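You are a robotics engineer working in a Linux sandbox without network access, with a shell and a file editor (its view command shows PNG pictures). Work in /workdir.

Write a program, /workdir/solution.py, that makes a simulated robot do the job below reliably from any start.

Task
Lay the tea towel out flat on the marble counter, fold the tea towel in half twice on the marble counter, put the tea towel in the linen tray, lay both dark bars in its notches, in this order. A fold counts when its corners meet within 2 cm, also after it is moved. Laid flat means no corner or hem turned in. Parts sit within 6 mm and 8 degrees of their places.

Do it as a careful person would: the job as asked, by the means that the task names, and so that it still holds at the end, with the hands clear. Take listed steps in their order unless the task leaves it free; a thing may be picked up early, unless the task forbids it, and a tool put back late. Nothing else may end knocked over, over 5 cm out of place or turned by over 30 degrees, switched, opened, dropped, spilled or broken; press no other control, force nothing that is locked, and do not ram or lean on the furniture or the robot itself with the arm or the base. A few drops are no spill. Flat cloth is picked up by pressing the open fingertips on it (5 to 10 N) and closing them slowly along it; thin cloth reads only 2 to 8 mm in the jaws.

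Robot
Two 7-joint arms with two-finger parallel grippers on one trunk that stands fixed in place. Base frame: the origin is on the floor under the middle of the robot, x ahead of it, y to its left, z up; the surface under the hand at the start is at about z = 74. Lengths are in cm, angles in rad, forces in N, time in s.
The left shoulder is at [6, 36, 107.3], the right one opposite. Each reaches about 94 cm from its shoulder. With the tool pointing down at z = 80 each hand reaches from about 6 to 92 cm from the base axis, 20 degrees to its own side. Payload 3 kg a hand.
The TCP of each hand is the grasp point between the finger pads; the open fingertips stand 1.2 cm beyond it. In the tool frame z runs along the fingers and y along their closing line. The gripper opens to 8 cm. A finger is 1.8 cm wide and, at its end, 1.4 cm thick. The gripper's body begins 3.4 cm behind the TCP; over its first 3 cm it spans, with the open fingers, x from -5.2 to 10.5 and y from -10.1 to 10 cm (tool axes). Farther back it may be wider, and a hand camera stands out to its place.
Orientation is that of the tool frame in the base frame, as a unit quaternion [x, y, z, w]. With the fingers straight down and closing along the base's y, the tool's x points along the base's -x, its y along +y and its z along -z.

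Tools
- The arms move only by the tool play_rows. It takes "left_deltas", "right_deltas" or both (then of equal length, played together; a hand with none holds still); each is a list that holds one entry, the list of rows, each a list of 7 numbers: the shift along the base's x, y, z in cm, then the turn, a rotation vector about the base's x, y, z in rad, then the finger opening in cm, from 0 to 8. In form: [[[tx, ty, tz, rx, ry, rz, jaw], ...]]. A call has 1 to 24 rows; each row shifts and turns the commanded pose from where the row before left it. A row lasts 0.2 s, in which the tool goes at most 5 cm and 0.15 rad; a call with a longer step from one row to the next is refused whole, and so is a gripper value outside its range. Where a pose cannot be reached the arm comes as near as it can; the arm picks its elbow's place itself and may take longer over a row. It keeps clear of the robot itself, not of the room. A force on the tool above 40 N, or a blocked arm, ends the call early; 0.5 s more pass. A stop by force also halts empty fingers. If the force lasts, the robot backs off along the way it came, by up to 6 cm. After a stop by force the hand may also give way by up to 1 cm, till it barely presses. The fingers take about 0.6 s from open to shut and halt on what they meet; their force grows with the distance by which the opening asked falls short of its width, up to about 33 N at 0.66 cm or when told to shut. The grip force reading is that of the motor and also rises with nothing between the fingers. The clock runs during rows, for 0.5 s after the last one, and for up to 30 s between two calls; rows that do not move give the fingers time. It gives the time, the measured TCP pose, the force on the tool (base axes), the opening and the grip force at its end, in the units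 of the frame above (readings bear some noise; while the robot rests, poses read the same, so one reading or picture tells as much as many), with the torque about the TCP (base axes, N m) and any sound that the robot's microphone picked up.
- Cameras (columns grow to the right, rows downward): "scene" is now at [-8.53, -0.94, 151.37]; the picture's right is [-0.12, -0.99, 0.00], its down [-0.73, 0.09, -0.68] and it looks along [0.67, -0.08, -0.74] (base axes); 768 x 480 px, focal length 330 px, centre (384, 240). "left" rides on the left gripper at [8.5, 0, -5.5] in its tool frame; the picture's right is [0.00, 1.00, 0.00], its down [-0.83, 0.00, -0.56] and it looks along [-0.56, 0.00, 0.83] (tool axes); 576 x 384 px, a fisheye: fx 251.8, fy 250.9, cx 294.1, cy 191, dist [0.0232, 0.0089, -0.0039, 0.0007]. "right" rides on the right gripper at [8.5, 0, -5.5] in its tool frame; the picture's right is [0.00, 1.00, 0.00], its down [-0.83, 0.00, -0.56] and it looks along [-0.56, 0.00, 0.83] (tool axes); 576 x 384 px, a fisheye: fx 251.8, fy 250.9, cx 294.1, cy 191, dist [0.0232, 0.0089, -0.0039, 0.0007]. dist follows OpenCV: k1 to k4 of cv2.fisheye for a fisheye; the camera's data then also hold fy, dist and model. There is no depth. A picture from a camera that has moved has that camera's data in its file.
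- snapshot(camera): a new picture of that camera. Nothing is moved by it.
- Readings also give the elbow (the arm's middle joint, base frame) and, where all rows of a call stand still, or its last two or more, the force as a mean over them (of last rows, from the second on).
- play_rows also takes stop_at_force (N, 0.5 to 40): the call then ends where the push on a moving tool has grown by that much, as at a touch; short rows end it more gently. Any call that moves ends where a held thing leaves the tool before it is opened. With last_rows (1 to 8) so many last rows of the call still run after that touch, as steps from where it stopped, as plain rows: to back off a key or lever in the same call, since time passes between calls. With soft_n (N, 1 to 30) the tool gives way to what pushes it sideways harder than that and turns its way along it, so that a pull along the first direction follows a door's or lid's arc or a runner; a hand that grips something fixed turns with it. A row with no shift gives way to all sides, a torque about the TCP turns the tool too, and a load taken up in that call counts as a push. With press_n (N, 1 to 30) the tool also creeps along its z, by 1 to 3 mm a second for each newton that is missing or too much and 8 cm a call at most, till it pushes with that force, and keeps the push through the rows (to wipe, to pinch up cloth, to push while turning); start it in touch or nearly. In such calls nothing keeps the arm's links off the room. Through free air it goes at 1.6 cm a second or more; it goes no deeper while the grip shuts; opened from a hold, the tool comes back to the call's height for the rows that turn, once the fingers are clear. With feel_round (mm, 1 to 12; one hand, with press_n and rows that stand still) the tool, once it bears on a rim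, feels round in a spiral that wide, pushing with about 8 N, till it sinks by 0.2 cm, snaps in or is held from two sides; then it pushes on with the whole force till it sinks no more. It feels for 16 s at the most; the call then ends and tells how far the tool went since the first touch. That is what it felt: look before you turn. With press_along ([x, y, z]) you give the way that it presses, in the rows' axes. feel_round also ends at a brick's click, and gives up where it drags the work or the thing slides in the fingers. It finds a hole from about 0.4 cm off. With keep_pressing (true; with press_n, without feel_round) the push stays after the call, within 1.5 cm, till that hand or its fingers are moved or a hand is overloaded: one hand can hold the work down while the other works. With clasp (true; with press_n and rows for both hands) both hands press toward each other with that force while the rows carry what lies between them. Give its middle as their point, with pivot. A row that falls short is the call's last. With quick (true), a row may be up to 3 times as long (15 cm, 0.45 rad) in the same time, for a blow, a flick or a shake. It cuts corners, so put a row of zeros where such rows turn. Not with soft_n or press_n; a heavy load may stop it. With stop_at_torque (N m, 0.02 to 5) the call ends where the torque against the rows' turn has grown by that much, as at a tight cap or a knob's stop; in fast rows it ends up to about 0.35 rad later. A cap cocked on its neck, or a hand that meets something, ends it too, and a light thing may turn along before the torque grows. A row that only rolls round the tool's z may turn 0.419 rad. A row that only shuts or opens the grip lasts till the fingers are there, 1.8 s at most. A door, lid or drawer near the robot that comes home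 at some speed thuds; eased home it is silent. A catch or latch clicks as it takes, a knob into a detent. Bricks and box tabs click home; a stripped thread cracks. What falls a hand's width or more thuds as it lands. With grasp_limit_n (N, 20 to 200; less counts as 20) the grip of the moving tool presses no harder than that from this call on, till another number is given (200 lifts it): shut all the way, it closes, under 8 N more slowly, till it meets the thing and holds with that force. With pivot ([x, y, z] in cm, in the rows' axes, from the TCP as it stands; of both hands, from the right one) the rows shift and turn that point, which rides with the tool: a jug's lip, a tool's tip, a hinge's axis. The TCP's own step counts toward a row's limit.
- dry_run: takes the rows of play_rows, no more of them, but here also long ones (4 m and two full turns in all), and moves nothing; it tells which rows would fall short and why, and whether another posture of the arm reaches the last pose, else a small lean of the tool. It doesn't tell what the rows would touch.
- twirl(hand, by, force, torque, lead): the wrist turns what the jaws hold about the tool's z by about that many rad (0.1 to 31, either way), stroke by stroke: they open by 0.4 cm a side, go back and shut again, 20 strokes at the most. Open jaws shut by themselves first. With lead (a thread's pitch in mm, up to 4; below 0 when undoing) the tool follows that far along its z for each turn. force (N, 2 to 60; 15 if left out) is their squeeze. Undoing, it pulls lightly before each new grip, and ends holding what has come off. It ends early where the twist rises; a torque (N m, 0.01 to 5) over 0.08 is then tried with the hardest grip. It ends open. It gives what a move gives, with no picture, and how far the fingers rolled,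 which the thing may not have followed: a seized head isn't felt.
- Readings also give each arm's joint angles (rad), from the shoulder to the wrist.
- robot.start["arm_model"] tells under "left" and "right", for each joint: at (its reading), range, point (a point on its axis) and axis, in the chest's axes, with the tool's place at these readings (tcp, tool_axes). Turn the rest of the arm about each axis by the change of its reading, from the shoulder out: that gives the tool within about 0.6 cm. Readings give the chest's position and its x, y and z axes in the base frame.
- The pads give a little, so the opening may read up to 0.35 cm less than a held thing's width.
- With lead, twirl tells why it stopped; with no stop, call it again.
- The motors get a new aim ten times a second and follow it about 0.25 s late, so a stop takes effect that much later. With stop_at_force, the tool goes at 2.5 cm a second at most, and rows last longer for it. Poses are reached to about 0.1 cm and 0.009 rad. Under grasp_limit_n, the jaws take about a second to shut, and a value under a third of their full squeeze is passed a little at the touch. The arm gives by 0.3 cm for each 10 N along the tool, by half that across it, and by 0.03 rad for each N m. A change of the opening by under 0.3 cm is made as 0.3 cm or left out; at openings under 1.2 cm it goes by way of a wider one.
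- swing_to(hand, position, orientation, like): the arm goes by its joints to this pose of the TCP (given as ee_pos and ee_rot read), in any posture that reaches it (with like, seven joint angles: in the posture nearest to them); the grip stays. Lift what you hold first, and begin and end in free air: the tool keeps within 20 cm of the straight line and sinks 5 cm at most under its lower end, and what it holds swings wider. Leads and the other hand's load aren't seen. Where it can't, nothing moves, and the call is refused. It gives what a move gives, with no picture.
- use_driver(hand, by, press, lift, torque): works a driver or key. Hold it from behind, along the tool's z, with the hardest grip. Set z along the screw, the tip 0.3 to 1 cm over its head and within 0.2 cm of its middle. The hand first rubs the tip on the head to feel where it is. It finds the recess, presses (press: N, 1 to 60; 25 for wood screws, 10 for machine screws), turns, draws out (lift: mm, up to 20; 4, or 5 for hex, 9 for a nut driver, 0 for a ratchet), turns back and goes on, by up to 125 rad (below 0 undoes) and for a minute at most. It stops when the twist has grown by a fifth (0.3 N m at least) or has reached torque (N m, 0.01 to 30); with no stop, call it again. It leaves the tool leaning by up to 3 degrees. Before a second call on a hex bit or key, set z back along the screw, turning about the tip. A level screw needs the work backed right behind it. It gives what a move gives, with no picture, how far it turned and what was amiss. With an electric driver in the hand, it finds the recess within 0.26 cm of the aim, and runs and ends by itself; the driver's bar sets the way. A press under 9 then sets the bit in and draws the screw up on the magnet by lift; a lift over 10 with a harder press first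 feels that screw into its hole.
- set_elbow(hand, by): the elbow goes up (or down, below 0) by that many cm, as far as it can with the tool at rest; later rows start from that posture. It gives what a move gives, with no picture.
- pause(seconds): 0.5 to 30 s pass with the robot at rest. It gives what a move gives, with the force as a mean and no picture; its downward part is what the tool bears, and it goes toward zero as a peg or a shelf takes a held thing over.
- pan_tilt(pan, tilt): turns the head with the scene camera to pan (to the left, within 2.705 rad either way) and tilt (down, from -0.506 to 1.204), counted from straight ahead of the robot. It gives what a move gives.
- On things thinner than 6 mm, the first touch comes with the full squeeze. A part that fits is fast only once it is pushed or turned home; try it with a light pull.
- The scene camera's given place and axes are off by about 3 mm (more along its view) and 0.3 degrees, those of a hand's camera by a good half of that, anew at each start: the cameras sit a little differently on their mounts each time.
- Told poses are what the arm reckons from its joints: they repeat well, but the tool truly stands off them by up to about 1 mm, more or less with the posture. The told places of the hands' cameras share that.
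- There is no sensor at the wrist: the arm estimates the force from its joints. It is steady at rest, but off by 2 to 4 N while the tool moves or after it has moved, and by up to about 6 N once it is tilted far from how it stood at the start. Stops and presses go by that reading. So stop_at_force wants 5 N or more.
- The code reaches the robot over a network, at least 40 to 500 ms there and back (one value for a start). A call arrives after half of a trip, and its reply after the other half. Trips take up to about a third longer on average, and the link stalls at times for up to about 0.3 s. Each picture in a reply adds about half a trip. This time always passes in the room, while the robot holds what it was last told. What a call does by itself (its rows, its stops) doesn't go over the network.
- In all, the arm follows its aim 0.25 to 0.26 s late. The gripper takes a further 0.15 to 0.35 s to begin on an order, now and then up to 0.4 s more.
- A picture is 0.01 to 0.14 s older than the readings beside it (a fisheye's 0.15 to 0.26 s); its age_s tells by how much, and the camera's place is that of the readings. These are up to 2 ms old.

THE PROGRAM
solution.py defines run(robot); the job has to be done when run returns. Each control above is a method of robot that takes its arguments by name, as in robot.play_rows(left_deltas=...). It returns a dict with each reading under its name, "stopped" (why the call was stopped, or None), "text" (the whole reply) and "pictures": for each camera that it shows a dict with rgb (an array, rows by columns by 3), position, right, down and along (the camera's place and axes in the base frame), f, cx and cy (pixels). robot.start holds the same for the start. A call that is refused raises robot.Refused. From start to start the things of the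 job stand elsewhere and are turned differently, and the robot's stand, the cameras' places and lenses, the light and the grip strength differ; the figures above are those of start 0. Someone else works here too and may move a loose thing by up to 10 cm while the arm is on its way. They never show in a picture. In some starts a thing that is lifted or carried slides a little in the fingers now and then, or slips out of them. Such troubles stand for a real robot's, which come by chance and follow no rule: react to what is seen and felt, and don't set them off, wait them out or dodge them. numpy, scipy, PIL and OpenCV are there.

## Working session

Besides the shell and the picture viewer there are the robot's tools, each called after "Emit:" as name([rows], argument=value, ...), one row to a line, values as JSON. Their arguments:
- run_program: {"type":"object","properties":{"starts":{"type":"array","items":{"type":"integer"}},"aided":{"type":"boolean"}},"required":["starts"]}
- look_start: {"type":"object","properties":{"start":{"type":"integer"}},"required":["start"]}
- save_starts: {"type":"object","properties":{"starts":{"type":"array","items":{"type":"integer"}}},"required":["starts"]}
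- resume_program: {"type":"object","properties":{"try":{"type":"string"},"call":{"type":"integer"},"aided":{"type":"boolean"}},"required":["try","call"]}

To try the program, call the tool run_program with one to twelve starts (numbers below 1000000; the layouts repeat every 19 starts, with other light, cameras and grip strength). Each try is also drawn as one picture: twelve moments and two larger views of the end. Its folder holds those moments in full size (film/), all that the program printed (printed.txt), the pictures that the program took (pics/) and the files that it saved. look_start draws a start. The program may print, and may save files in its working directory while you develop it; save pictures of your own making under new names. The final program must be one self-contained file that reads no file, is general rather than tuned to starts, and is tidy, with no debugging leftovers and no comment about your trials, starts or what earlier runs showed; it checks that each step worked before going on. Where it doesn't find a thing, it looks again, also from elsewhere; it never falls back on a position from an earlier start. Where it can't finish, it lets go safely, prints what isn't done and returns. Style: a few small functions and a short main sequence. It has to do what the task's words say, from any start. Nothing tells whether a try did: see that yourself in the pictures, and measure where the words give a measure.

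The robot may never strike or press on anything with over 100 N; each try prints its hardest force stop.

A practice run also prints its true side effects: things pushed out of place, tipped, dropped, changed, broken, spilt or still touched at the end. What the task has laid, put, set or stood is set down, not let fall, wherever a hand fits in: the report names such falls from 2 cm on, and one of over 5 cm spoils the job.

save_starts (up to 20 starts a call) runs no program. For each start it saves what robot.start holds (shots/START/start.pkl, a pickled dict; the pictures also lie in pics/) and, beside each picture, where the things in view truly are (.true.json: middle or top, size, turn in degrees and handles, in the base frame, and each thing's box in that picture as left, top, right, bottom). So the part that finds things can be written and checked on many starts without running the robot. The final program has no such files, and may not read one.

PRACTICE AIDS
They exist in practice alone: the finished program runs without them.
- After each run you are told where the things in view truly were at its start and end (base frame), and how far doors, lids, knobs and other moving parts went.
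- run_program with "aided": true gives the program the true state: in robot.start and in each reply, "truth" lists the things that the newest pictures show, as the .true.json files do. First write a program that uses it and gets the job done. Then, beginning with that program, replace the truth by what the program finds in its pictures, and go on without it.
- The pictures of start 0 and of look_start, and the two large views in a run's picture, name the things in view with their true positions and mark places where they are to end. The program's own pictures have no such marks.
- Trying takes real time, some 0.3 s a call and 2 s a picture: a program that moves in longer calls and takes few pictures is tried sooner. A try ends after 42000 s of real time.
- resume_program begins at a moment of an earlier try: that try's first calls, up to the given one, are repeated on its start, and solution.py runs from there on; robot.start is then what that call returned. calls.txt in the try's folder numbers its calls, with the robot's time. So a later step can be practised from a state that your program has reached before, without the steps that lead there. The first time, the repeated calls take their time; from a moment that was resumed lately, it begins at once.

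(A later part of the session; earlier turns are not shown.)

Emit:
run_program(starts=[342,343,344,345,346,347,348,351,354,355,357,359], aided=true)

```text
start 342: the program ran to its end; ended at 247 s after 115 calls; force stops 0; side effects: none; picture: runs/083_start342/film.png
truly, at the start (base frame, cm): tea towel middle [66.6, 24.0, 76.1], its own corners [[51.0, 19.4, 74.1], [65.8, 16.9, 74.1], [74.7, 32.6, 74.1], [68.4, 25.5, 81.4]], 22% lying open; marble counter top [75.0, -9.0, 74.0], turned 90.0 degrees; linen tray top [73.5, -47.0, 74.8], turned -90.0 degrees; dark bar middle [51.5, -42.7, 74.8], turned -93.0 degrees; dark bar middle [56.5, -46.5, 74.8], turned -92.0 degrees; linen tray middle [73.5, -47.0, 76.3], turned -90.0 degrees
truly, at the end (base frame, cm): tea towel middle [74.3, -48.5, 75.2], its own corners [[62.6, -40.9, 75.1], [63.6, -39.3, 75.0], [63.5, -39.4, 74.9], [64.3, -39.9, 76.2]], 26% lying open; marble counter top [75.0, -9.0, 74.0], turned 90.0 degrees; linen tray top [73.5, -47.0, 74.8], turned -90.0 degrees; dark bar middle [51.5, -42.7, 74.8], turned -93.0 degrees; dark bar middle [56.5, -46.5, 74.8], turned -92.0 degrees; linen tray middle [73.5, -47.0, 76.3], turned -90.0 degrees; wing nut middle [55.0, 47.5, 75.2], turned -120.0 degrees; hopper lid middle [80.5, -68.3, 74.7], turned -90.0 degrees; copper hopper middle [70.5, -72.8, 76.3], turned -90.0 degrees; thick washer middle [66.5, 48.5, 74.4], turned -90.0 degrees; wing nut middle [59.5, 54.5, 75.2], turned -70.0 degrees; pusher block middle [74.0, 47.5, 75.8], turned -90.0 degrees; grounds drawer middle [56.4, -72.8, 76.3], turned -90.0 degrees; thick washer middle [67.5, 55.0, 74.4], turned -90.0 degrees; ring burr middle [79.5, -78.3, 75.1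], turned -20.0 degrees; follower disc middle [78.0, 55.0, 75.8], turned -90.0 degrees
truly, parts that move: blue mailer left inner wall turns from 90 (shut) to 0 (open) degrees: -0 at the start, -0 to -0 on the way, -0 at the end; blue mailer left front ear turns from 90 (shut) to 0 (open) degrees: -0 at the start, -0 to -0 on the way, -0 at the end; blue mailer front wall turns from 90 (shut) to 0 (open) degrees: 0 at the start, 0 to 0 on the way, 0 at the end

start 343: the program ran to its end; ended at 266 s after 118 calls; force stops 0; side effects: none; picture: runs/083_start343/film.png
truly, at the start (base frame, cm): tea towel middle [62.6, 39.8, 76.1], its own corners [[47.0, 38.2, 74.1], [60.8, 33.1, 74.1], [70.7, 48.0, 74.1], [62.8, 39.2, 79.0]], 21% lying open; marble counter top [64.9, 1.0, 74.0], turned 90.0 degrees; linen tray top [63.5, -37.0, 74.8], turned -90.0 degrees; dark bar middle [41.1, -30.3, 74.8], turned -88.0 degrees; dark bar middle [45.9, -35.5, 74.8], turned -91.0 degrees; linen tray middle [63.5, -37.0, 76.3], turned -90.0 degrees; mailer leaflet middle [78.6, 12.9, 88.7], turned -93.0 degrees
truly, at the end (base frame, cm): tea towel middle [62.9, -37.7, 75.1], its own corners [[52.3, -28.5, 75.5], [52.8, -28.5, 75.4], [52.7, -28.3, 74.9], [53.0, -28.6, 76.4]], 26% lying open; marble counter top [64.9, 1.0, 74.0], turned 90.0 degrees; linen tray top [63.5, -37.0, 74.8], turned -90.0 degrees; dark bar middle [41.1, -30.3, 74.8], turned -88.0 degrees; dark bar middle [45.9, -35.5, 74.8], turned -91.0 degrees; linen tray middle [63.5, -37.0, 76.3], turned -90.0 degrees; wing nut middle [45.0, 57.5, 75.2], turned -120.0 degrees; hopper lid middle [70.5, -58.3, 74.7], turned -90.0 degrees; copper hopper middle [60.5, -62.8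, 76.3], turned -90.0 degrees; thick washer middle [56.5, 58.5, 74.4], turned -90.0 degrees; wing nut middle [49.5, 64.5, 75.2], turned -70.0 degrees; pusher block middle [64.0, 57.5, 75.8], turned -90.0 degrees; grounds drawer middle [46.4, -62.8, 76.3], turned -90.0 degrees; thick washer middle [57.5, 65.0, 74.4], turned -90.0 degrees; ring burr middle [69.5, -68.3, 75.1], turned -20.0 degrees; follower disc middle [68.0, 65.0, 75.8], turned -90.0 degrees
truly, parts that move: blue mailer left inner wall turns from 90 (shut) to 0 (open) degrees: -0 at the start, -0 to -0 on the way, -0 at the end; blue mailer left outer wall turns from 90 (shut) to 0 (open) degrees: -0 at the start, -0 to -0 on the way, -0 at the end; blue mailer left front ear turns from 90 (shut) to 0 (open) degrees: -0 at the start, -0 to -0 on the way, -0 at the end; blue mailer front wall turns from 90 (shut) to 0 (open) degrees: 0 at the start, 0 to 0 on the way, 0 at the end

start 344: the program ran to its end; ended at 313 s after 140 calls; force stops 0; side effects: none; picture: runs/083_start344/film.png
truly, at the start (base frame, cm): tea towel middle [63.0, 27.7, 75.9], its own corners [[47.1, 24.6, 74.1], [60.1, 20.2, 74.1], [71.7, 35.6, 74.1], [67.3, 35.7, 74.7]], 21% lying open; marble counter top [70.0, -4.0, 74.0], turned 90.0 degrees; linen tray top [68.5, -42.0, 74.8], turned -90.0 degrees; dark bar middle [45.6, -32.1, 74.8], turned -95.0 degrees; dark bar middle [50.4, -37.3, 74.8], turned -91.0 degrees; mailer leaflet middle [86.4, -1.4, 88.7], turned -93.0 degrees; pusher block middle [69.0, 52.5, 75.8], turned -90.0 degrees; thick washer middle [61.5, 53.5, 74.4], turned -90.0 degrees; linen tray middle [68.5, -42.0, 76.3], turned -90.0 degrees; wing nut middle [50.0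, 52.5, 75.2], turned -120.0 degrees
truly, at the end (base frame, cm): tea towel middle [68.7, -42.7, 75.2], its own corners [[57.8, -34.6, 76.1], [57.6, -34.5, 75.0], [57.5, -34.6, 75.1], [57.9, -34.5, 76.0]], 26% lying open; marble counter top [70.0, -4.0, 74.0], turned 90.0 degrees; linen tray top [68.5, -42.0, 74.8], turned -90.0 degrees; dark bar middle [45.6, -32.1, 74.8], turned -95.0 degrees; dark bar middle [50.4, -37.3, 74.8], turned -91.0 degrees; linen tray middle [68.5, -42.0, 76.3], turned -90.0 degrees; wing nut middle [50.0, 52.5, 75.2], turned -120.0 degrees; hopper lid middle [75.5, -63.3, 74.7], turned -90.0 degrees; copper hopper middle [65.5, -67.8, 76.3], turned -90.0 degrees; thick washer middle [61.5, 53.5, 74.4], turned -90.0 degrees; wing nut middle [54.5, 59.5, 75.2], turned -70.0 degrees; pusher block middle [69.0, 52.5, 75.8], turned -90.0 degrees; grounds drawer middle [51.4, -67.8, 76.3], turned -90.0 degrees; thick washer middle [62.5, 60.0, 74.4], turned -90.0 degrees; ring burr middle [74.5, -73.3, 75.1], turned -20.0 degrees; follower disc middle [73.0, 60.0, 75.8], turned -90.0 degrees
truly, parts that move: blue mailer left front ear turns from 90 (shut) to 0 (open) degrees: -0 at the start, -0 to -0 on the way, -0 at the end; blue mailer front wall turns from 90 (shut) to 0 (open) degrees: 0 at the start, 0 to 0 on the way, 0 at the end; blue mailer right front ear turns from 90 (shut) to 0 (open) degrees: -0 at the start, -0 to -0 on the way, -0 at the end; blue mailer right outer wall turns from 90 (shut) to 0 (open) degrees: -0 at the start, -0 to -0 on the way, -0 at the end; blue mailer right inner wall turns from 90 (shut) to 0 (open) degrees: -0 at the start, -0 to -0 on the way, -0 at the end

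start 345: the program ran to its end; ended at 365 s after 150 calls; force stops 0; side effects: none; picture: runs/083_start345/film.png
truly, at the start (base frame, cm): tea towel middle [62.3, 28.4, 76.2], its own corners [[47.6, 22.1, 74.1], [62.6, 21.6, 74.1], [68.8, 38.5, 74.1], [63.6, 25.6, 79.7]], 22% lying open; marble counter top [70.0, -9.0, 74.0], turned 90.0 degrees; linen tray top [68.5, -47.0, 74.8], turned -90.0 degrees; dark bar middle [43.6, -43.6, 74.8], turned -92.0 degrees; dark bar middle [49.4, -45.6, 74.8], turned -79.0 degrees; mailer leaflet middle [87.4, -3.2, 88.7], turned -86.0 degrees; linen tray middle [68.5, -47.0, 76.3], turned -90.0 degrees; pusher block middle [69.0, 47.5, 75.8], turned -90.0 degrees
truly, at the end (base frame, cm): tea towel middle [68.6, -47.7, 75.3], its own corners [[58.5, -39.2, 75.8], [57.6, -38.1, 74.9], [57.4, -38.3, 75.8], [59.5, -39.2, 75.3]], 26% lying open; marble counter top [70.0, -9.0, 74.0], turned 90.0 degrees; linen tray top [68.5, -47.0, 74.8], turned -90.0 degrees; dark bar middle [43.6, -43.6, 74.8], turned -92.0 degrees; dark bar middle [49.4, -45.6, 74.8], turned -79.0 degrees; linen tray middle [68.5, -47.0, 76.3], turned -90.0 degrees; wing nut middle [50.0, 47.5, 75.2], turned -120.0 degrees; hopper lid middle [75.5, -68.3, 74.7], turned -90.0 degrees; thick washer middle [61.5, 48.5, 74.4], turned -90.0 degrees; copper hopper middle [65.5, -72.8, 76.3], turned -90.0 degrees; wing nut middle [54.5, 54.5, 75.2], turned -70.0 degrees; pusher block middle [69.0, 47.5, 75.8], turned -90.0 degrees; thick washer middle [62.5, 55.0, 74.4], turned -90.0 degrees; grounds drawer middle [51.4, -72.8, 76.3], turned -90.0 degrees; ring burr middle [74.5, -78.3, 75.1], turned -20.0 degrees; follower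 disc middle [73.0, 55.0, 75.8], turned -90.0 degrees

start 346: the program ran to its end; ended at 270 s after 118 calls; force stops 0; side effects: none; picture: runs/083_start346/film.png
truly, at the start (base frame, cm): tea towel middle [65.4, 37.1, 75.9], its own corners [[49.2, 35.3, 74.1], [64.2, 30.4, 74.1], [74.0, 45.8, 74.1], [70.2, 41.0, 75.1]], 23% lying open; marble counter top [70.0, -4.0, 74.0], turned 90.0 degrees; linen tray top [68.5, -42.0, 74.8], turned -90.0 degrees; dark bar middle [46.2, -42.7, 74.8], turned -90.0 degrees; dark bar middle [51.3, -41.4, 74.8], turned -88.0 degrees; linen tray middle [68.5, -42.0, 76.3], turned -90.0 degrees; mailer leaflet middle [87.5, -2.2, 88.7], turned -99.0 degrees
truly, at the end (base frame, cm): tea towel middle [68.7, -43.2, 75.2], its own corners [[57.3, -34.7, 75.4], [58.3, -34.1, 75.2], [58.0, -34.1, 74.9], [58.8, -34.2, 75.8]], 26% lying open; marble counter top [70.0, -4.0, 74.0], turned 90.0 degrees; linen tray top [68.5, -42.0, 74.8], turned -90.0 degrees; dark bar middle [46.2, -42.7, 74.8], turned -90.0 degrees; dark bar middle [51.3, -41.4, 74.8], turned -88.0 degrees; linen tray middle [68.5, -42.0, 76.3], turned -90.0 degrees; wing nut middle [50.0, 52.5, 75.2], turned -120.0 degrees; hopper lid middle [75.5, -63.3, 74.7], turned -90.0 degrees; copper hopper middle [65.5, -67.8, 76.3], turned -90.0 degrees; thick washer middle [61.5, 53.5, 74.4], turned -90.0 degrees; wing nut middle [54.5, 59.5, 75.2], turned -70.0 degrees; pusher block middle [69.0, 52.5, 75.8], turned -90.0 degrees; grounds drawer middle [51.4, -67.8, 76.3], turned -90.0 degrees; thick washer middle [62.5, 60.0, 74.4], turned -90.0 degrees; ring burr middle [74.5, -73.3, 75.1], turned -20.0 degrees; follower disc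 middle [73.0, 60.0, 75.8], turned -90.0 degrees
truly, parts that move: blue mailer left front ear turns from 90 (shut) to 0 (open) degrees: -0 at the start, -0 to -0 on the way, -0 at the end; blue mailer front wall turns from 90 (shut) to 0 (open) degrees: 0 at the start, 0 to 0 on the way, 0 at the end; blue mailer right front ear turns from 90 (shut) to 0 (open) degrees: -0 at the start, -0 to -0 on the way, -0 at the end

start 347: the program ran to its end; ended at 223 s after 110 calls; force stops 0; side effects: none; picture: runs/083_start347/film.png
truly, at the start (base frame, cm): tea towel middle [70.6, 23.6, 76.0], its own corners [[55.2, 24.0, 74.1], [67.8, 17.2, 74.1], [82.7, 29.5, 74.1], [75.1, 29.5, 75.4]], 21% lying open; marble counter top [75.0, -9.0, 74.0], turned 90.0 degrees; linen tray top [73.5, -47.0, 74.8], turned -90.0 degrees; dark bar middle [50.3, -46.6, 74.8], turned -90.0 degrees; dark bar middle [55.4, -50.1, 74.8], turned 94.0 degrees; linen tray middle [73.5, -47.0, 76.3], turned -90.0 degrees
truly, at the end (base frame, cm): tea towel middle [73.3, -47.6, 75.3], its own corners [[61.9, -39.4, 75.8], [62.4, -39.3, 75.1], [62.4, -39.2, 74.9], [62.6, -39.6, 76.0]], 26% lying open; marble counter top [75.0, -9.0, 74.0], turned 90.0 degrees; linen tray top [73.5, -47.0, 74.8], turned -90.0 degrees; dark bar middle [50.3, -46.6, 74.8], turned -90.0 degrees; dark bar middle [55.4, -50.1, 74.8], turned 94.0 degrees; linen tray middle [73.5, -47.0, 76.3], turned -90.0 degrees; wing nut middle [55.0, 47.5, 75.2], turned -120.0 degrees; hopper lid middle [80.5, -68.3, 74.7], turned -90.0 degrees; thick washer middle [66.5, 48.5, 74.4], turned -90.0 degrees; copper hopper middle [70.5, -72.8, 76.3], turned -90.0 degrees; wing nut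 middle [59.5, 54.5, 75.2], turned -70.0 degrees; pusher block middle [74.0, 47.5, 75.8], turned -90.0 degrees; grounds drawer middle [56.4, -72.8, 76.3], turned -90.0 degrees; thick washer middle [67.5, 55.0, 74.4], turned -90.0 degrees; ring burr middle [79.5, -78.3, 75.1], turned -20.0 degrees; follower disc middle [78.0, 55.0, 75.8], turned -90.0 degrees
truly, parts that move: blue mailer left front ear turns from 90 (shut) to 0 (open) degrees: -0 at the start, -0 to -0 on the way, -0 at the end; blue mailer left outer wall turns from 90 (shut) to 0 (open) degrees: -0 at the start, -0 to -0 on the way, -0 at the end; blue mailer front wall turns from 90 (shut) to 0 (open) degrees: -0 at the start, -0 to -0 on the way, -0 at the end; blue mailer right front ear turns from 90 (shut) to 0 (open) degrees: -0 at the start, -0 to -0 on the way, -0 at the end; blue mailer right outer wall turns from 90 (shut) to 0 (open) degrees: -0 at the start, -0 to -0 on the way, -0 at the end; blue mailer right inner wall turns from 90 (shut) to 0 (open) degrees: -0 at the start, -0 to -0 on the way, -0 at the end

start 348: the program ran to its end; ended at 344 s after 145 calls; force stops 0; side effects: none; picture: runs/083_start348/film.png
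truly, at the start (base frame, cm): tea towel middle [59.9, 17.5, 75.9], its own corners [[44.7, 15.0, 74.1], [59.5, 10.9, 74.2], [68.0, 27.4, 74.1], [58.7, 15.3, 80.3]], 20% lying open; marble counter top [70.0, -14.0, 74.0], turned 90.0 degrees; linen tray top [68.5, -52.0, 74.8], turned -90.0 degrees; dark bar middle [44.4, -49.2, 74.8], turned -87.0 degrees; dark bar middle [49.7, -51.8, 74.8], turned -95.0 degrees; linen tray middle [68.5, -52.0, 76.3], turned -90.0 degrees; mailer leaflet middle [86.4, -7.9, 88.7], turned -98.0 degrees; grounds drawer middle [51.4, -77.8, 76.3], turned -90.0 degrees
truly, at the end (base frame, cm): tea towel middle [67.9, -52.5, 75.1], its own corners [[57.4, -43.2, 75.4], [58.1, -42.8, 75.3], [57.6, -43.0, 74.9], [58.2, -43.3, 76.2]], 26% lying open; marble counter top [70.0, -14.0, 74.0], turned 90.0 degrees; linen tray top [68.5, -52.0, 74.8], turned -90.0 degrees; dark bar middle [44.4, -49.2, 74.8], turned -87.0 degrees; dark bar middle [49.7, -51.8, 74.8], turned -95.0 degrees; linen tray middle [68.5, -52.0, 76.3], turned -90.0 degrees; wing nut middle [50.0, 42.5, 75.2], turned -120.0 degrees; thick washer middle [61.5, 43.5, 74.4], turned -90.0 degrees; wing nut middle [54.5, 49.5, 75.2], turned -70.0 degrees; hopper lid middle [75.5, -73.3, 74.7], turned -90.0 degrees; pusher block middle [69.0, 42.5, 75.8], turned -90.0 degrees; copper hopper middle [65.5, -77.8, 76.3], turned -90.0 degrees; thick washer middle [62.5, 50.0, 74.4], turned -90.0 degrees; grounds drawer middle [51.4, -77.8, 76.3], turned -90.0 degrees; follower disc middle [73.0, 50.0, 75.8], turned -90.0 degrees; ring burr middle [74.5, -83.3, 75.1], turned -20.0 degrees
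truly, parts that move: blue mailer left front ear turns from 90 (shut) to 0 (open) degrees: -0 at the start, -0 to -0 on the way, -0 at the end

start 351: the program ran to its end; ended at 342 s after 157 calls; force stops 0; side effects: none; picture: runs/083_start351/film.png
truly, at the start (base frame, cm): tea towel middle [51.8, 35.2, 76.2], its own corners [[35.4, 32.4, 74.1], [49.0, 28.6, 74.1], [62.5, 42.7, 74.1], [57.3, 38.6, 77.5]], 21% lying open; marble counter top [64.9, 1.0, 74.0], turned 90.0 degrees; linen tray top [63.5, -37.0, 74.8], turned -90.0 degrees; dark bar middle [39.1, -29.6, 74.8], turned -92.0 degrees; dark bar middle [45.3, -44.2, 74.8], turned -96.0 degrees; linen tray middle [63.5, -37.0, 76.3], turned -90.0 degrees; mailer leaflet middle [77.1, 3.1, 88.7], turned -77.0 degrees; pusher block middle [64.0, 57.5, 75.8], turned -90.0 degrees; hopper lid middle [70.5, -58.3, 74.7], turned -90.0 degrees; thick washer middle [56.5, 58.5, 74.4], turned -90.0 degrees
truly, at the end (base frame, cm): tea towel middle [63.4, -38.4, 75.2], its own corners [[52.7, -29.7, 76.2], [53.3, -29.7, 74.9], [52.7, -29.5, 75.1], [53.1, -29.7, 76.1]], 26% lying open; marble counter top [64.9, 1.0, 74.0], turned 90.0 degrees; linen tray top [63.5, -37.0, 74.8], turned -90.0 degrees; dark bar middle [39.1, -29.6, 74.8], turned -92.0 degrees; dark bar middle [45.3, -44.2, 74.8], turned -96.0 degrees; linen tray middle [63.5, -37.0, 76.3], turned -90.0 degrees; wing nut middle [45.0, 57.5, 75.2], turned -120.0 degrees; hopper lid middle [70.5, -58.3, 74.7], turned -90.0 degrees; copper hopper middle [60.5, -62.8, 76.3], turned -90.0 degrees; thick washer middle [56.5, 58.5, 74.4], turned -90.0 degrees; wing nut middle [49.5, 64.5, 75.2], turned -70.0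 degrees; pusher block middle [64.0, 57.5, 75.8], turned -90.0 degrees; grounds drawer middle [46.4, -62.8, 76.3], turned -90.0 degrees; thick washer middle [57.5, 65.0, 74.4], turned -90.0 degrees; ring burr middle [69.5, -68.3, 75.1], turned -20.0 degrees; follower disc middle [68.0, 65.0, 75.8], turned -90.0 degrees
truly, parts that move: blue mailer front wall turns from 90 (shut) to 0 (open) degrees: 0 at the start, 0 to 0 on the way, 0 at the end; blue mailer right front ear turns from 90 (shut) to 0 (open) degrees: -0 at the start, -0 to -0 on the way, -0 at the end; blue mailer right outer wall turns from 90 (shut) to 0 (open) degrees: -0 at the start, -0 to -0 on the way, -0 at the end; blue mailer right inner wall turns from 90 (shut) to 0 (open) degrees: -0 at the start, -0 to -0 on the way, -0 at the end

start 354: the program ran to its end; ended at 266 s after 127 calls; force stops 0; side effects: none; picture: runs/083_start354/film.png
truly, at the start (base frame, cm): tea towel middle [59.9, 36.0, 76.1], its own corners [[44.1, 34.7, 74.1], [58.9, 29.5, 74.1], [69.5, 43.6, 74.1], [64.8, 41.6, 75.9]], 23% lying open; marble counter top [69.9, 1.0, 74.0], turned 90.0 degrees; linen tray top [68.5, -37.0, 74.8], turned -90.0 degrees; dark bar middle [44.8, -37.4, 74.8], turned -93.0 degrees; dark bar middle [51.1, -37.2, 74.8], turned -95.0 degrees; mailer leaflet middle [89.1, 0.5, 88.7], turned -80.0 degrees; linen tray middle [68.5, -37.0, 76.3], turned -90.0 degrees; pusher block middle [69.0, 57.5, 75.8], turned -90.0 degrees; thick washer middle [61.5, 58.5, 74.4], turned -90.0 degrees
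truly, at the end (base frame, cm): tea towel middle [69.4, -38.2, 75.6], its own corners [[57.6, -30.0, 75.1], [59.0, -29.0, 75.0], [59.2, -28.6, 74.9], [59.3, -29.5, 76.4]], 25% lying open; marble counter top [69.9, 1.0, 74.0], turned 90.0 degrees; linen tray top [68.5, -37.0, 74.8], turned -90.0 degrees; dark bar middle [44.8, -37.4, 74.8], turned -93.0 degrees; dark bar middle [51.1, -37.2, 74.8], turned -95.0 degrees; linen tray middle [68.5, -37.0, 76.3], turned -90.0 degrees; wing nut middle [50.0, 57.5, 75.2], turned -120.0 degrees; hopper lid middle [75.5, -58.3, 74.7], turned -90.0 degrees; copper hopper middle [65.5, -62.8, 76.3], turned -90.0 degrees; thick washer middle [61.5, 58.5, 74.4], turned -90.0 degrees; wing nut middle [54.5, 64.5, 75.2], turned -70.0 degrees; pusher block middle [69.0, 57.5, 75.8], turned -90.0 degrees; grounds drawer middle [51.4, -62.8, 76.3], turned -90.0 degrees; thick washer middle [62.5, 65.0, 74.4], turned -90.0 degrees; ring burr middle [74.5, -68.3, 75.1], turned -20.0 degrees; follower disc middle [73.0, 65.0, 75.8], turned -90.0 degrees
truly, parts that move: blue mailer front wall turns from 90 (shut) to 0 (open) degrees: 0 at the start, 0 to 0 on the way, 0 at the end; blue mailer right front ear turns from 90 (shut) to 0 (open) degrees: -0 at the start, -0 to -0 on the way, -0 at the end

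start 355: the program ran to its end; ended at 565 s after 234 calls; force stops 0; side effects: none; picture: runs/083_start355/film.png
truly, at the start (base frame, cm): tea towel middle [67.9, 36.0, 76.0], its own corners [[52.7, 33.6, 74.1], [67.1, 29.3, 74.1], [78.0, 43.3, 74.1], [72.1, 41.8, 76.0]], 21% lying open; marble counter top [79.9, 1.0, 74.0], turned 90.0 degrees; linen tray top [78.5, -37.0, 74.8], turned -90.0 degrees; dark bar middle [55.4, -30.2, 74.8], turned -90.0 degrees; dark bar middle [60.0, -37.9, 74.8], turned -91.0 degrees; linen tray middle [78.5, -37.0, 76.3], turned -90.0 degrees
truly, at the end (base frame, cm): tea towel middle [69.3, 17.4, 74.2], its own corners [[51.4, 39.4, 74.4], [52.5, -3.9, 74.9], [83.8, -5.4, 74.1], [83.3, 39.7, 74.1]], 93% lying open; marble counter top [79.9, 1.0, 74.0], turned 90.0 degrees; linen tray top [78.5, -37.0, 74.8], turned -90.0 degrees; dark bar middle [55.4, -30.2, 74.8], turned -90.0 degrees; dark bar middle [60.0, -37.9, 74.8], turned -91.0 degrees; wing nut middle [60.0, 57.5, 75.2], turned -120.0 degrees; thick washer middle [71.5, 58.5, 74.4], turned -90.0 degrees; wing nut middle [64.5, 64.5, 75.2], turned -70.0 degrees; pusher block middle [79.0, 57.5, 75.8], turned -90.0 degrees; linen tray middle [78.5, -37.0, 76.3], turned -90.0 degrees; thick washer middle [72.5, 65.0, 74.4], turned -90.0 degrees; follower disc middle [83.0, 65.0, 75.8], turned -90.0 degrees
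truly, parts that move: blue mailer left front ear turns from 90 (shut) to 0 (open) degrees: -0 at the start, -0 to -0 on the way, -0 at the end; blue mailer front wall turns from 90 (shut) to 0 (open) degrees: 0 at the start, 0 to 0 on the way, 0 at the end

start 357: the program ran to its end; ended at 312 s after 124 calls; force stops 0; side effects: none; picture: runs/083_start357/film.png
truly, at the start (base frame, cm): tea towel middle [73.4, 42.6, 76.2], its own corners [[57.6, 40.1, 74.1], [70.2, 36.0, 74.1], [83.6, 50.1, 74.1], [77.6, 47.2, 78.1]], 21% lying open; marble counter top [79.9, 6.0, 74.0], turned 90.0 degrees; linen tray top [78.5, -32.0, 74.8], turned -90.0 degrees; dark bar middle [55.4, -19.7, 74.8], turned -96.0 degrees; dark bar middle [61.2, -32.0, 74.8], turned -91.0 degrees
truly, at the end (base frame, cm): tea towel middle [78.7, -34.3, 75.5], its own corners [[68.4, -25.2, 75.8], [68.5, -24.9, 75.0], [68.3, -24.9, 74.9], [69.9, -24.4, 75.7]], 25% lying open; marble counter top [79.9, 6.0, 74.0], turned 90.0 degrees; linen tray top [78.5, -32.0, 74.8], turned -90.0 degrees; dark bar middle [55.4, -19.7, 74.8], turned -96.0 degrees; dark bar middle [61.2, -32.0, 74.8], turned -91.0 degrees; linen tray middle [78.5, -32.0, 76.3], turned -90.0 degrees; wing nut middle [60.0, 62.5, 75.2], turned -120.0 degrees; hopper lid middle [85.5, -53.3, 74.7], turned -90.0 degrees; copper hopper middle [75.5, -57.8, 76.3], turned -90.0 degrees; thick washer middle [71.5, 63.5, 74.4], turned -90.0 degrees; wing nut middle [64.5, 69.5, 75.2], turned -70.0 degrees; pusher block middle [79.0, 62.5, 75.8], turned -90.0 degrees; grounds drawer middle [61.4, -57.8, 76.3], turned -90.0 degrees; thick washer middle [72.5, 70.0, 74.4], turned -90.0 degrees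; ring burr middle [84.5, -63.3, 75.1], turned -20.0 degrees; mailer leaflet middle [96.9, 2.9, 88.7], turned -102.0 degrees
truly, parts that move: blue mailer left inner wall turns from 90 (shut) to 0 (open) degrees: -0 at the start, -0 to -0 on the way, -0 at the end; blue mailer left wall top turns from 90 (shut) to 0 (open) degrees: -0 at the start, -0 to -0 on the way, -0 at the end; blue mailer left outer wall turns from 90 (shut) to 0 (open) degrees: -0 at the start, -0 to -0 on the way, -0 at the end; blue mailer left front ear turns from 90 (shut) to 0 (open) degrees: -0 at the start, -0 to -0 on the way, -0 at the end; blue mailer front wall turns from 90 (shut) to 0 (open) degrees: 0 at the start, 0 to 0 on the way, 0 at the end; blue mailer right outer wall turns from 90 (shut) to 0 (open) degrees: -0 at the start, -0 to -0 on the way, -0 at the end; blue mailer right front ear turns from 90 (shut) to 0 (open) degrees: -0 at the start, -0 to -0 on the way, -0 at the end

start 359: the program ran to its end; ended at 303 s after 115 calls; force stops 0; side effects: none; picture: runs/083_start359/film.png
truly, at the start (base frame, cm): tea towel middle [60.0, 28.2, 76.1], its own corners [[44.4, 31.5, 74.1], [56.0, 22.7, 74.1], [70.5, 32.5, 74.1], [65.5, 33.4, 78.6]], 22% lying open; marble counter top [70.0, -4.0, 74.0], turned 90.0 degrees; linen tray top [68.5, -42.0, 74.8], turned -90.0 degrees; dark bar middle [45.0, -40.8, 74.8], turned -95.0 degrees; dark bar middle [50.9, -41.0, 74.8], turned 92.0 degrees; linen tray middle [68.5, -42.0, 76.3], turned -90.0 degrees; mailer leaflet middle [86.6, 6.6, 88.7], turned -77.0 degrees; wing nut middle [50.0, 52.5, 75.2], turned -120.0 degrees; grounds drawer middle [51.4, -67.8, 76.3], turned -90.0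 degrees; thick washer middle [61.5, 53.5, 74.4], turned -90.0 degrees; pusher block middle [69.0, 52.5, 75.8], turned -90.0 degrees; copper hopper middle [65.5, -67.8, 76.3], turned -90.0 degrees; hopper lid middle [75.5, -63.3, 74.7], turned -90.0 degrees
truly, at the end (base frame, cm): tea towel middle [67.7, -43.3, 75.2], its own corners [[56.7, -34.4, 75.6], [57.6, -34.1, 75.1], [57.5, -34.0, 74.9], [57.7, -34.3, 75.9]], 26% lying open; marble counter top [70.0, -4.0, 74.0], turned 90.0 degrees; linen tray top [68.5, -42.0, 74.8], turned -90.0 degrees; dark bar middle [45.0, -40.8, 74.8], turned -95.0 degrees; dark bar middle [50.9, -41.0, 74.8], turned 92.0 degrees; linen tray middle [68.5, -42.0, 76.3], turned -90.0 degrees; wing nut middle [50.0, 52.5, 75.2], turned -120.0 degrees; hopper lid middle [75.5, -63.3, 74.7], turned -90.0 degrees; thick washer middle [61.5, 53.5, 74.4], turned -90.0 degrees; copper hopper middle [65.5, -67.8, 76.3], turned -90.0 degrees; wing nut middle [54.5, 59.5, 75.2], turned -70.0 degrees; pusher block middle [69.0, 52.5, 75.8], turned -90.0 degrees; thick washer middle [62.5, 60.0, 74.4], turned -90.0 degrees; grounds drawer middle [51.4, -67.8, 76.3], turned -90.0 degrees; ring burr middle [74.5, -73.3, 75.1], turned -20.0 degrees; follower disc middle [73.0, 60.0, 75.8], turned -90.0 degrees
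truly, parts that move: blue mailer left inner wall turns from 90 (shut) to 0 (open) degrees: -0 at the start, -0 to -0 on the way, -0 at the end; blue mailer left outer wall turns from 90 (shut) to 0 (open) degrees: -0 at the start, -0 to -0 on the way, -0 at the end; blue mailer left front ear turns from 90 (shut) to 0 (open) degrees: -0 at the start, -0 to -0 on the way, -0 at the end; blue mailer front wall turns from 90 (shut) to 0 (open) degrees: 0 at the start, 0 to 0 on the way, 0 at the end
```

```bash
cd /workdir; for d in runs/083_*; do mkdir -p keep/$(basename $d); cp -r $d/pics keep/$(basename $d)/; done; python dev/swq.py 83 | sed 's/     swing/\n     swing/g' | grep -v -e '^$' -e 'under both'; python dev/story.py 83 40 | sed 's/F1 .*//'
```

```text
083_start342
   [170] U 0.73 skew 1.66 aim L -0.15 R -0.36  L [-0.2  0.2] R [-0.3 -0.1]
     swing  split +0.9,-1.1 mid +0.6,-1.8 low +0.0,+0.0 z [0.1 0.3 0.1 1.2]  2.5/2.5        fit 0.051
     swing  split +1.1,-1.5 mid +0.5,-0.4 low -0.2,+0.1 z [0.1 0.2 0.2 1.6]  1.9/2.3        fit 0.057 GAP 1.73
     tray   split -1.7,-1.0 mid -0.1,-1.1 low -0.1,-0.1 z [0.9 1.  1.1 2.2]  2.0/2.3
083_start343
   [195] U 1.14 skew 1.36 aim L -0.35 R -0.54  L [-0.1  0. ] R [-0.3 -0.4]
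     swing  split +0.0,-0.8 mid -0.2,-0.3 low -0.1,-0.2 z [0.1 0.5 0.6 1.7]  0.8/1.6        fit 0.058 GAP 0.55
     tray   split -0.7,+0.1 mid -0.1,-0.2 low -0.1,+0.2 z [0.9 1.4 1.5 2.4]  0.7/1.6
083_start344
   [247] U 1.02 skew 1.50 aim L +0.18 R +0.01  L [0.  0.6] R [0.  0.5]
     swing  split +0.1,+0.3 mid -0.5,-0.2 low +0.1,+0.6 z [0.1 0.2 1.  1.2]  0.8/1.4        fit 0.041 GAP 1.49
     tray   split +0.1,+0.1 mid +0.3,+0.0 low +0.1,+0.1 z [1.  1.1 2.  2.1]  0.4/1.1
083_start345
   [268] U 0.66 skew 1.95 aim L -0.04 R -0.26  L [0.1 1. ] R [0.1 0.2]
     swing  split +0.3,+0.5 mid +0.1,-0.4 low +0.2,+0.5 z [0.1 0.5 0.6 1.6]  0.9/1.8        fit 0.038
     swing  split +0.1,+1.5 mid +0.3,+0.4 low +0.1,+0.5 z [0.1 0.7 0.4 0.9]  1.5/1.6        fit 0.037
     swing  split +0.2,+1.6 mid +0.1,+1.4 low +0.1,+0.5 z [0.1 0.9 0.5 0.8]  2.4/2.5        fit 0.040 GAP 1.22
     tray   split +1.0,+0.0 mid +1.5,-1.0 low +0.2,+0.2 z [0.9 1.8 1.3 1.8]  2.3/2.3
083_start346
   [200] U 0.82 skew 1.28 aim L +0.11 R +0.09  L [ 0.1 -0.2] R [ 0.1 -0.2]
     swing  split +0.9,-1.3 mid +0.0,-0.6 low +0.1,-0.1 z [0.1 0.3 0.3 0.8]  1.6/1.7        fit 0.050 GAP 1.32
     tray   split -1.5,-0.5 mid -0.1,-0.4 low -0.3,+0.0 z [0.9 1.2 1.4 1.8]  1.6/1.6
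083_start347
   [158] U 0.74 skew 1.70 aim L +0.35 R -0.19  L [0.4 0.1] R [-0.3  0. ]
     swing  split -0.2,-0.6 mid -0.2,-0.5 low -0.1,+0.2 z [0.1 0.2 0.6 0.9]  0.9/1.1        fit 0.051 GAP 0.71
     tray   split -0.7,+0.2 mid -0.1,-0.2 low +0.0,+0.1 z [0.9 1.1 1.8 2. ]  0.7/1.2
083_start348
   [272] U 0.59 skew 1.12 aim L +0.25 R -0.46  L [0.3 0.1] R [ 0.5 -0.7]
     swing  split +0.2,-0.9 mid -0.1,-0.4 low +0.4,-0.4 z [0.1 0.6 0.5 1.5]  1.0/1.5        fit 0.054 GAP 1.09
     tray   split -0.8,+0.1 mid -0.1,-0.4 low -0.5,-0.2 z [0.9 1.3 1.4 2.2]  0.8/1.5
083_start351
   [268] U 0.41 skew 1.99 aim L -0.22 R -1.71  L [-0.1  0.9] R [0.  0.5]
     swing  split +0.1,+0.9 mid +0.4,+0.1 low +0.0,+0.5 z [0.1 0.3 1.5 2.1]  0.9/2.1        fit 0.056 GAP 0.94
     tray   split +0.4,+0.0 mid -0.1,-0.1 low +0.6,-0.2 z [0.9 1.1 2.1 2.2]  0.6/1.4
083_start354
   [180] U 0.86 skew 1.55 aim L -0.12 R -0.54  L [0.2 0.4] R [-0.5 -0.1]
     swing  split +0.5,-1.6 mid +0.2,-0.0 low -0.2,+0.1 z [0.1 0.2 0.4 2. ]  1.7/2.3        fit 0.057
     swing  split +0.9,-1.5 mid +0.2,-0.8 low -0.2,+0.1 z [0.1 0.2 0.1 1.5]  1.8/2.2        fit 0.065 GAP 1.76
     tray   split -1.7,-0.5 mid -0.6,-0.9 low +0.2,+0.4 z [0.9 1.  1.1 2.4]  2.1/2.2
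083_start355
   [558] ** Starting over with the towel: the towel is not laid flat
   [563] ** Not done: the towel is not folded and in the tray, and no bar is laid
083_start357
   [219] U 0.70 skew 1.38 aim L -0.31 R -0.37  L [0.2 0.3] R [-0.1 -0.1]
     swing  split +1.1,-1.3 mid -0.5,-0.7 low +0.0,+0.1 z [0.1 0.3 0.8 0.6]  1.7/1.7        fit 0.047
     swing  split +1.2,-1.3 mid -0.6,+0.2 low +0.0,+0.0 z [0.1 0.3 0.8 0.7]  1.8/1.8        fit 0.053 GAP 1.18
     tray   split -1.5,-0.8 mid +0.8,+0.1 low -0.2,+0.0 z [0.9 1.  1.8 1.7]  1.7/1.9
083_start359
   [219] U 0.74 skew 1.84 aim L +0.34 R -0.30  L [ 0.3 -0.1] R [-0.2 -0.1]
     swing  split +0.3,-1.0 mid -0.1,-0.8 low +0.0,+0.0 z [0.1 0.3 0.4 0.8]  1.3/1.3        fit 0.044 GAP 1.31
     tray   split -1.0,-0.1 mid -0.3,-0.3 low -0.1,+0.1 z [0.9 1.1 1.6 1.9]  1.0/1.1
s342 [0] 19:Lc0(2,0.45) ~ 29tail:Rc2(3,0.61) △ 43:Rc1(2,0.26) LAY U0.70@54(0.98) U0.73@62(0.95) 
s343 [0] 19:Lc0(2,0.16) ~ 29tail:Rc2(4,0.54) △ 43:Rc1(1,0.16) LAY U0.81@54(0.97) U0.98@62(0.95) U1.14@70(0.95) 
s344 [0] 19:Lc0(2,0.21) ~ 29tail:Rc2(3,0.53) △ 49:Lc3(2,0.23) ~ !58: the held thing left t 59tail:Rc1(2,0.51) △ 73:Rc2(2,0.23) LAY U1.01@84(0.98) U1.02@92(0.94) 
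s345 [0] 19:Lc0(2,0.23) ~ 29tail:Rc1(2,0.96) △ 49:Lc3(1,0.53) ~ 59tail:Rc1(1,0.69) △ 73:Rc2(1,0.23) LAY U0.67@84(0.97) U0.66@92(0.96) 
s346 [0] 19:Lc0(2,0.25) ~ 29tail:Rc2(2,0.81) △ 43:Rc1(2,0.34) LAY U0.85@54(0.98) U0.86@62(0.97) U0.82@70(0.96) 
s347 [0] 19:Lc0(2,0.23) ~ 29tail:Rc2(3,0.3) △ 43:Rc1(2,0.23) LAY U0.79@54(0.98) U0.74@62(0.95) 
s348 [0] 21:Lc0(1,0.0) 25:Lc0(0,0.17) ~ 35tail:Rc2(4,0.7) △ 49:Rc1(1,0.61) LAY U0.77@60(0.97) U1.35@68(0.95) SMOOTH U0.58@81(0.97) U0.60@89(0.96) U0.59@97(0.96) 
s351 [0] DRAW 24:Lc0(2,0.29) ~ 34tail:Rc2(3,0.39) △ DRAW 59:Lc3(1,0.2) ~ !68: the held thing left t 69tail:Rc1(3,0.68) △ 83:Rc2(2,0.24) LAY U0.35@94(0.95) U0.41@102(0.93) 
s354 [0] DRAW 24:Lc0(2,0.41) ~ 34tail:Rc2(4,0.31) △ 48:Rc1(2,0.31) LAY U0.68@59(0.98) U0.86@67(0.96) 
s355 [565] 19:Lc0(1,0.23) ~ 29tail:Rc2(4,0.59) △ 43:Rc1(1,0.26) LAY U3.66@55(0.92) SMOOTH U3.67@68(0.91) 75:Lc0(2,0.46)Rc1(1,0.26) LAY U2.15@87(0.94) SMOOTH U3.47@100(0.91) 107:Lc0(2,0.23) ~ 117tail:Rc2(3,0.49) △ 131:Rc1(1,0.26) LAY U2.63@143(0.93) SMOOTH U2.15@156(0.91) 163:Lc0(2,0.46)Rc1(1,0.26) LAY U2.21@176(0.95) SMOOTH U2.49@189(0.9) 196:Lc0(2,0.23) ~ 206tail:Rc2(3,0.49) △ 220:Rc1(1,0.23) LAY {towel is not laid flat} {towel is not folded and in the tray, and}
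s357 [0] 19:Lc0(2,0.22) ~ 29tail:Rc2(8,0.59) △ 43:Rc1(2,0.25) LAY U0.76@55(0.97) U0.69@63(0.95) U0.70@71(0.95) 
s359 [0] DRAW 24:Lc0(2,0.23) ~ 34tail:Rc2(3,0.83) △ 48:Rc1(2,0.29) LAY U0.52@59(0.98) U0.74@67(0.95) 
```

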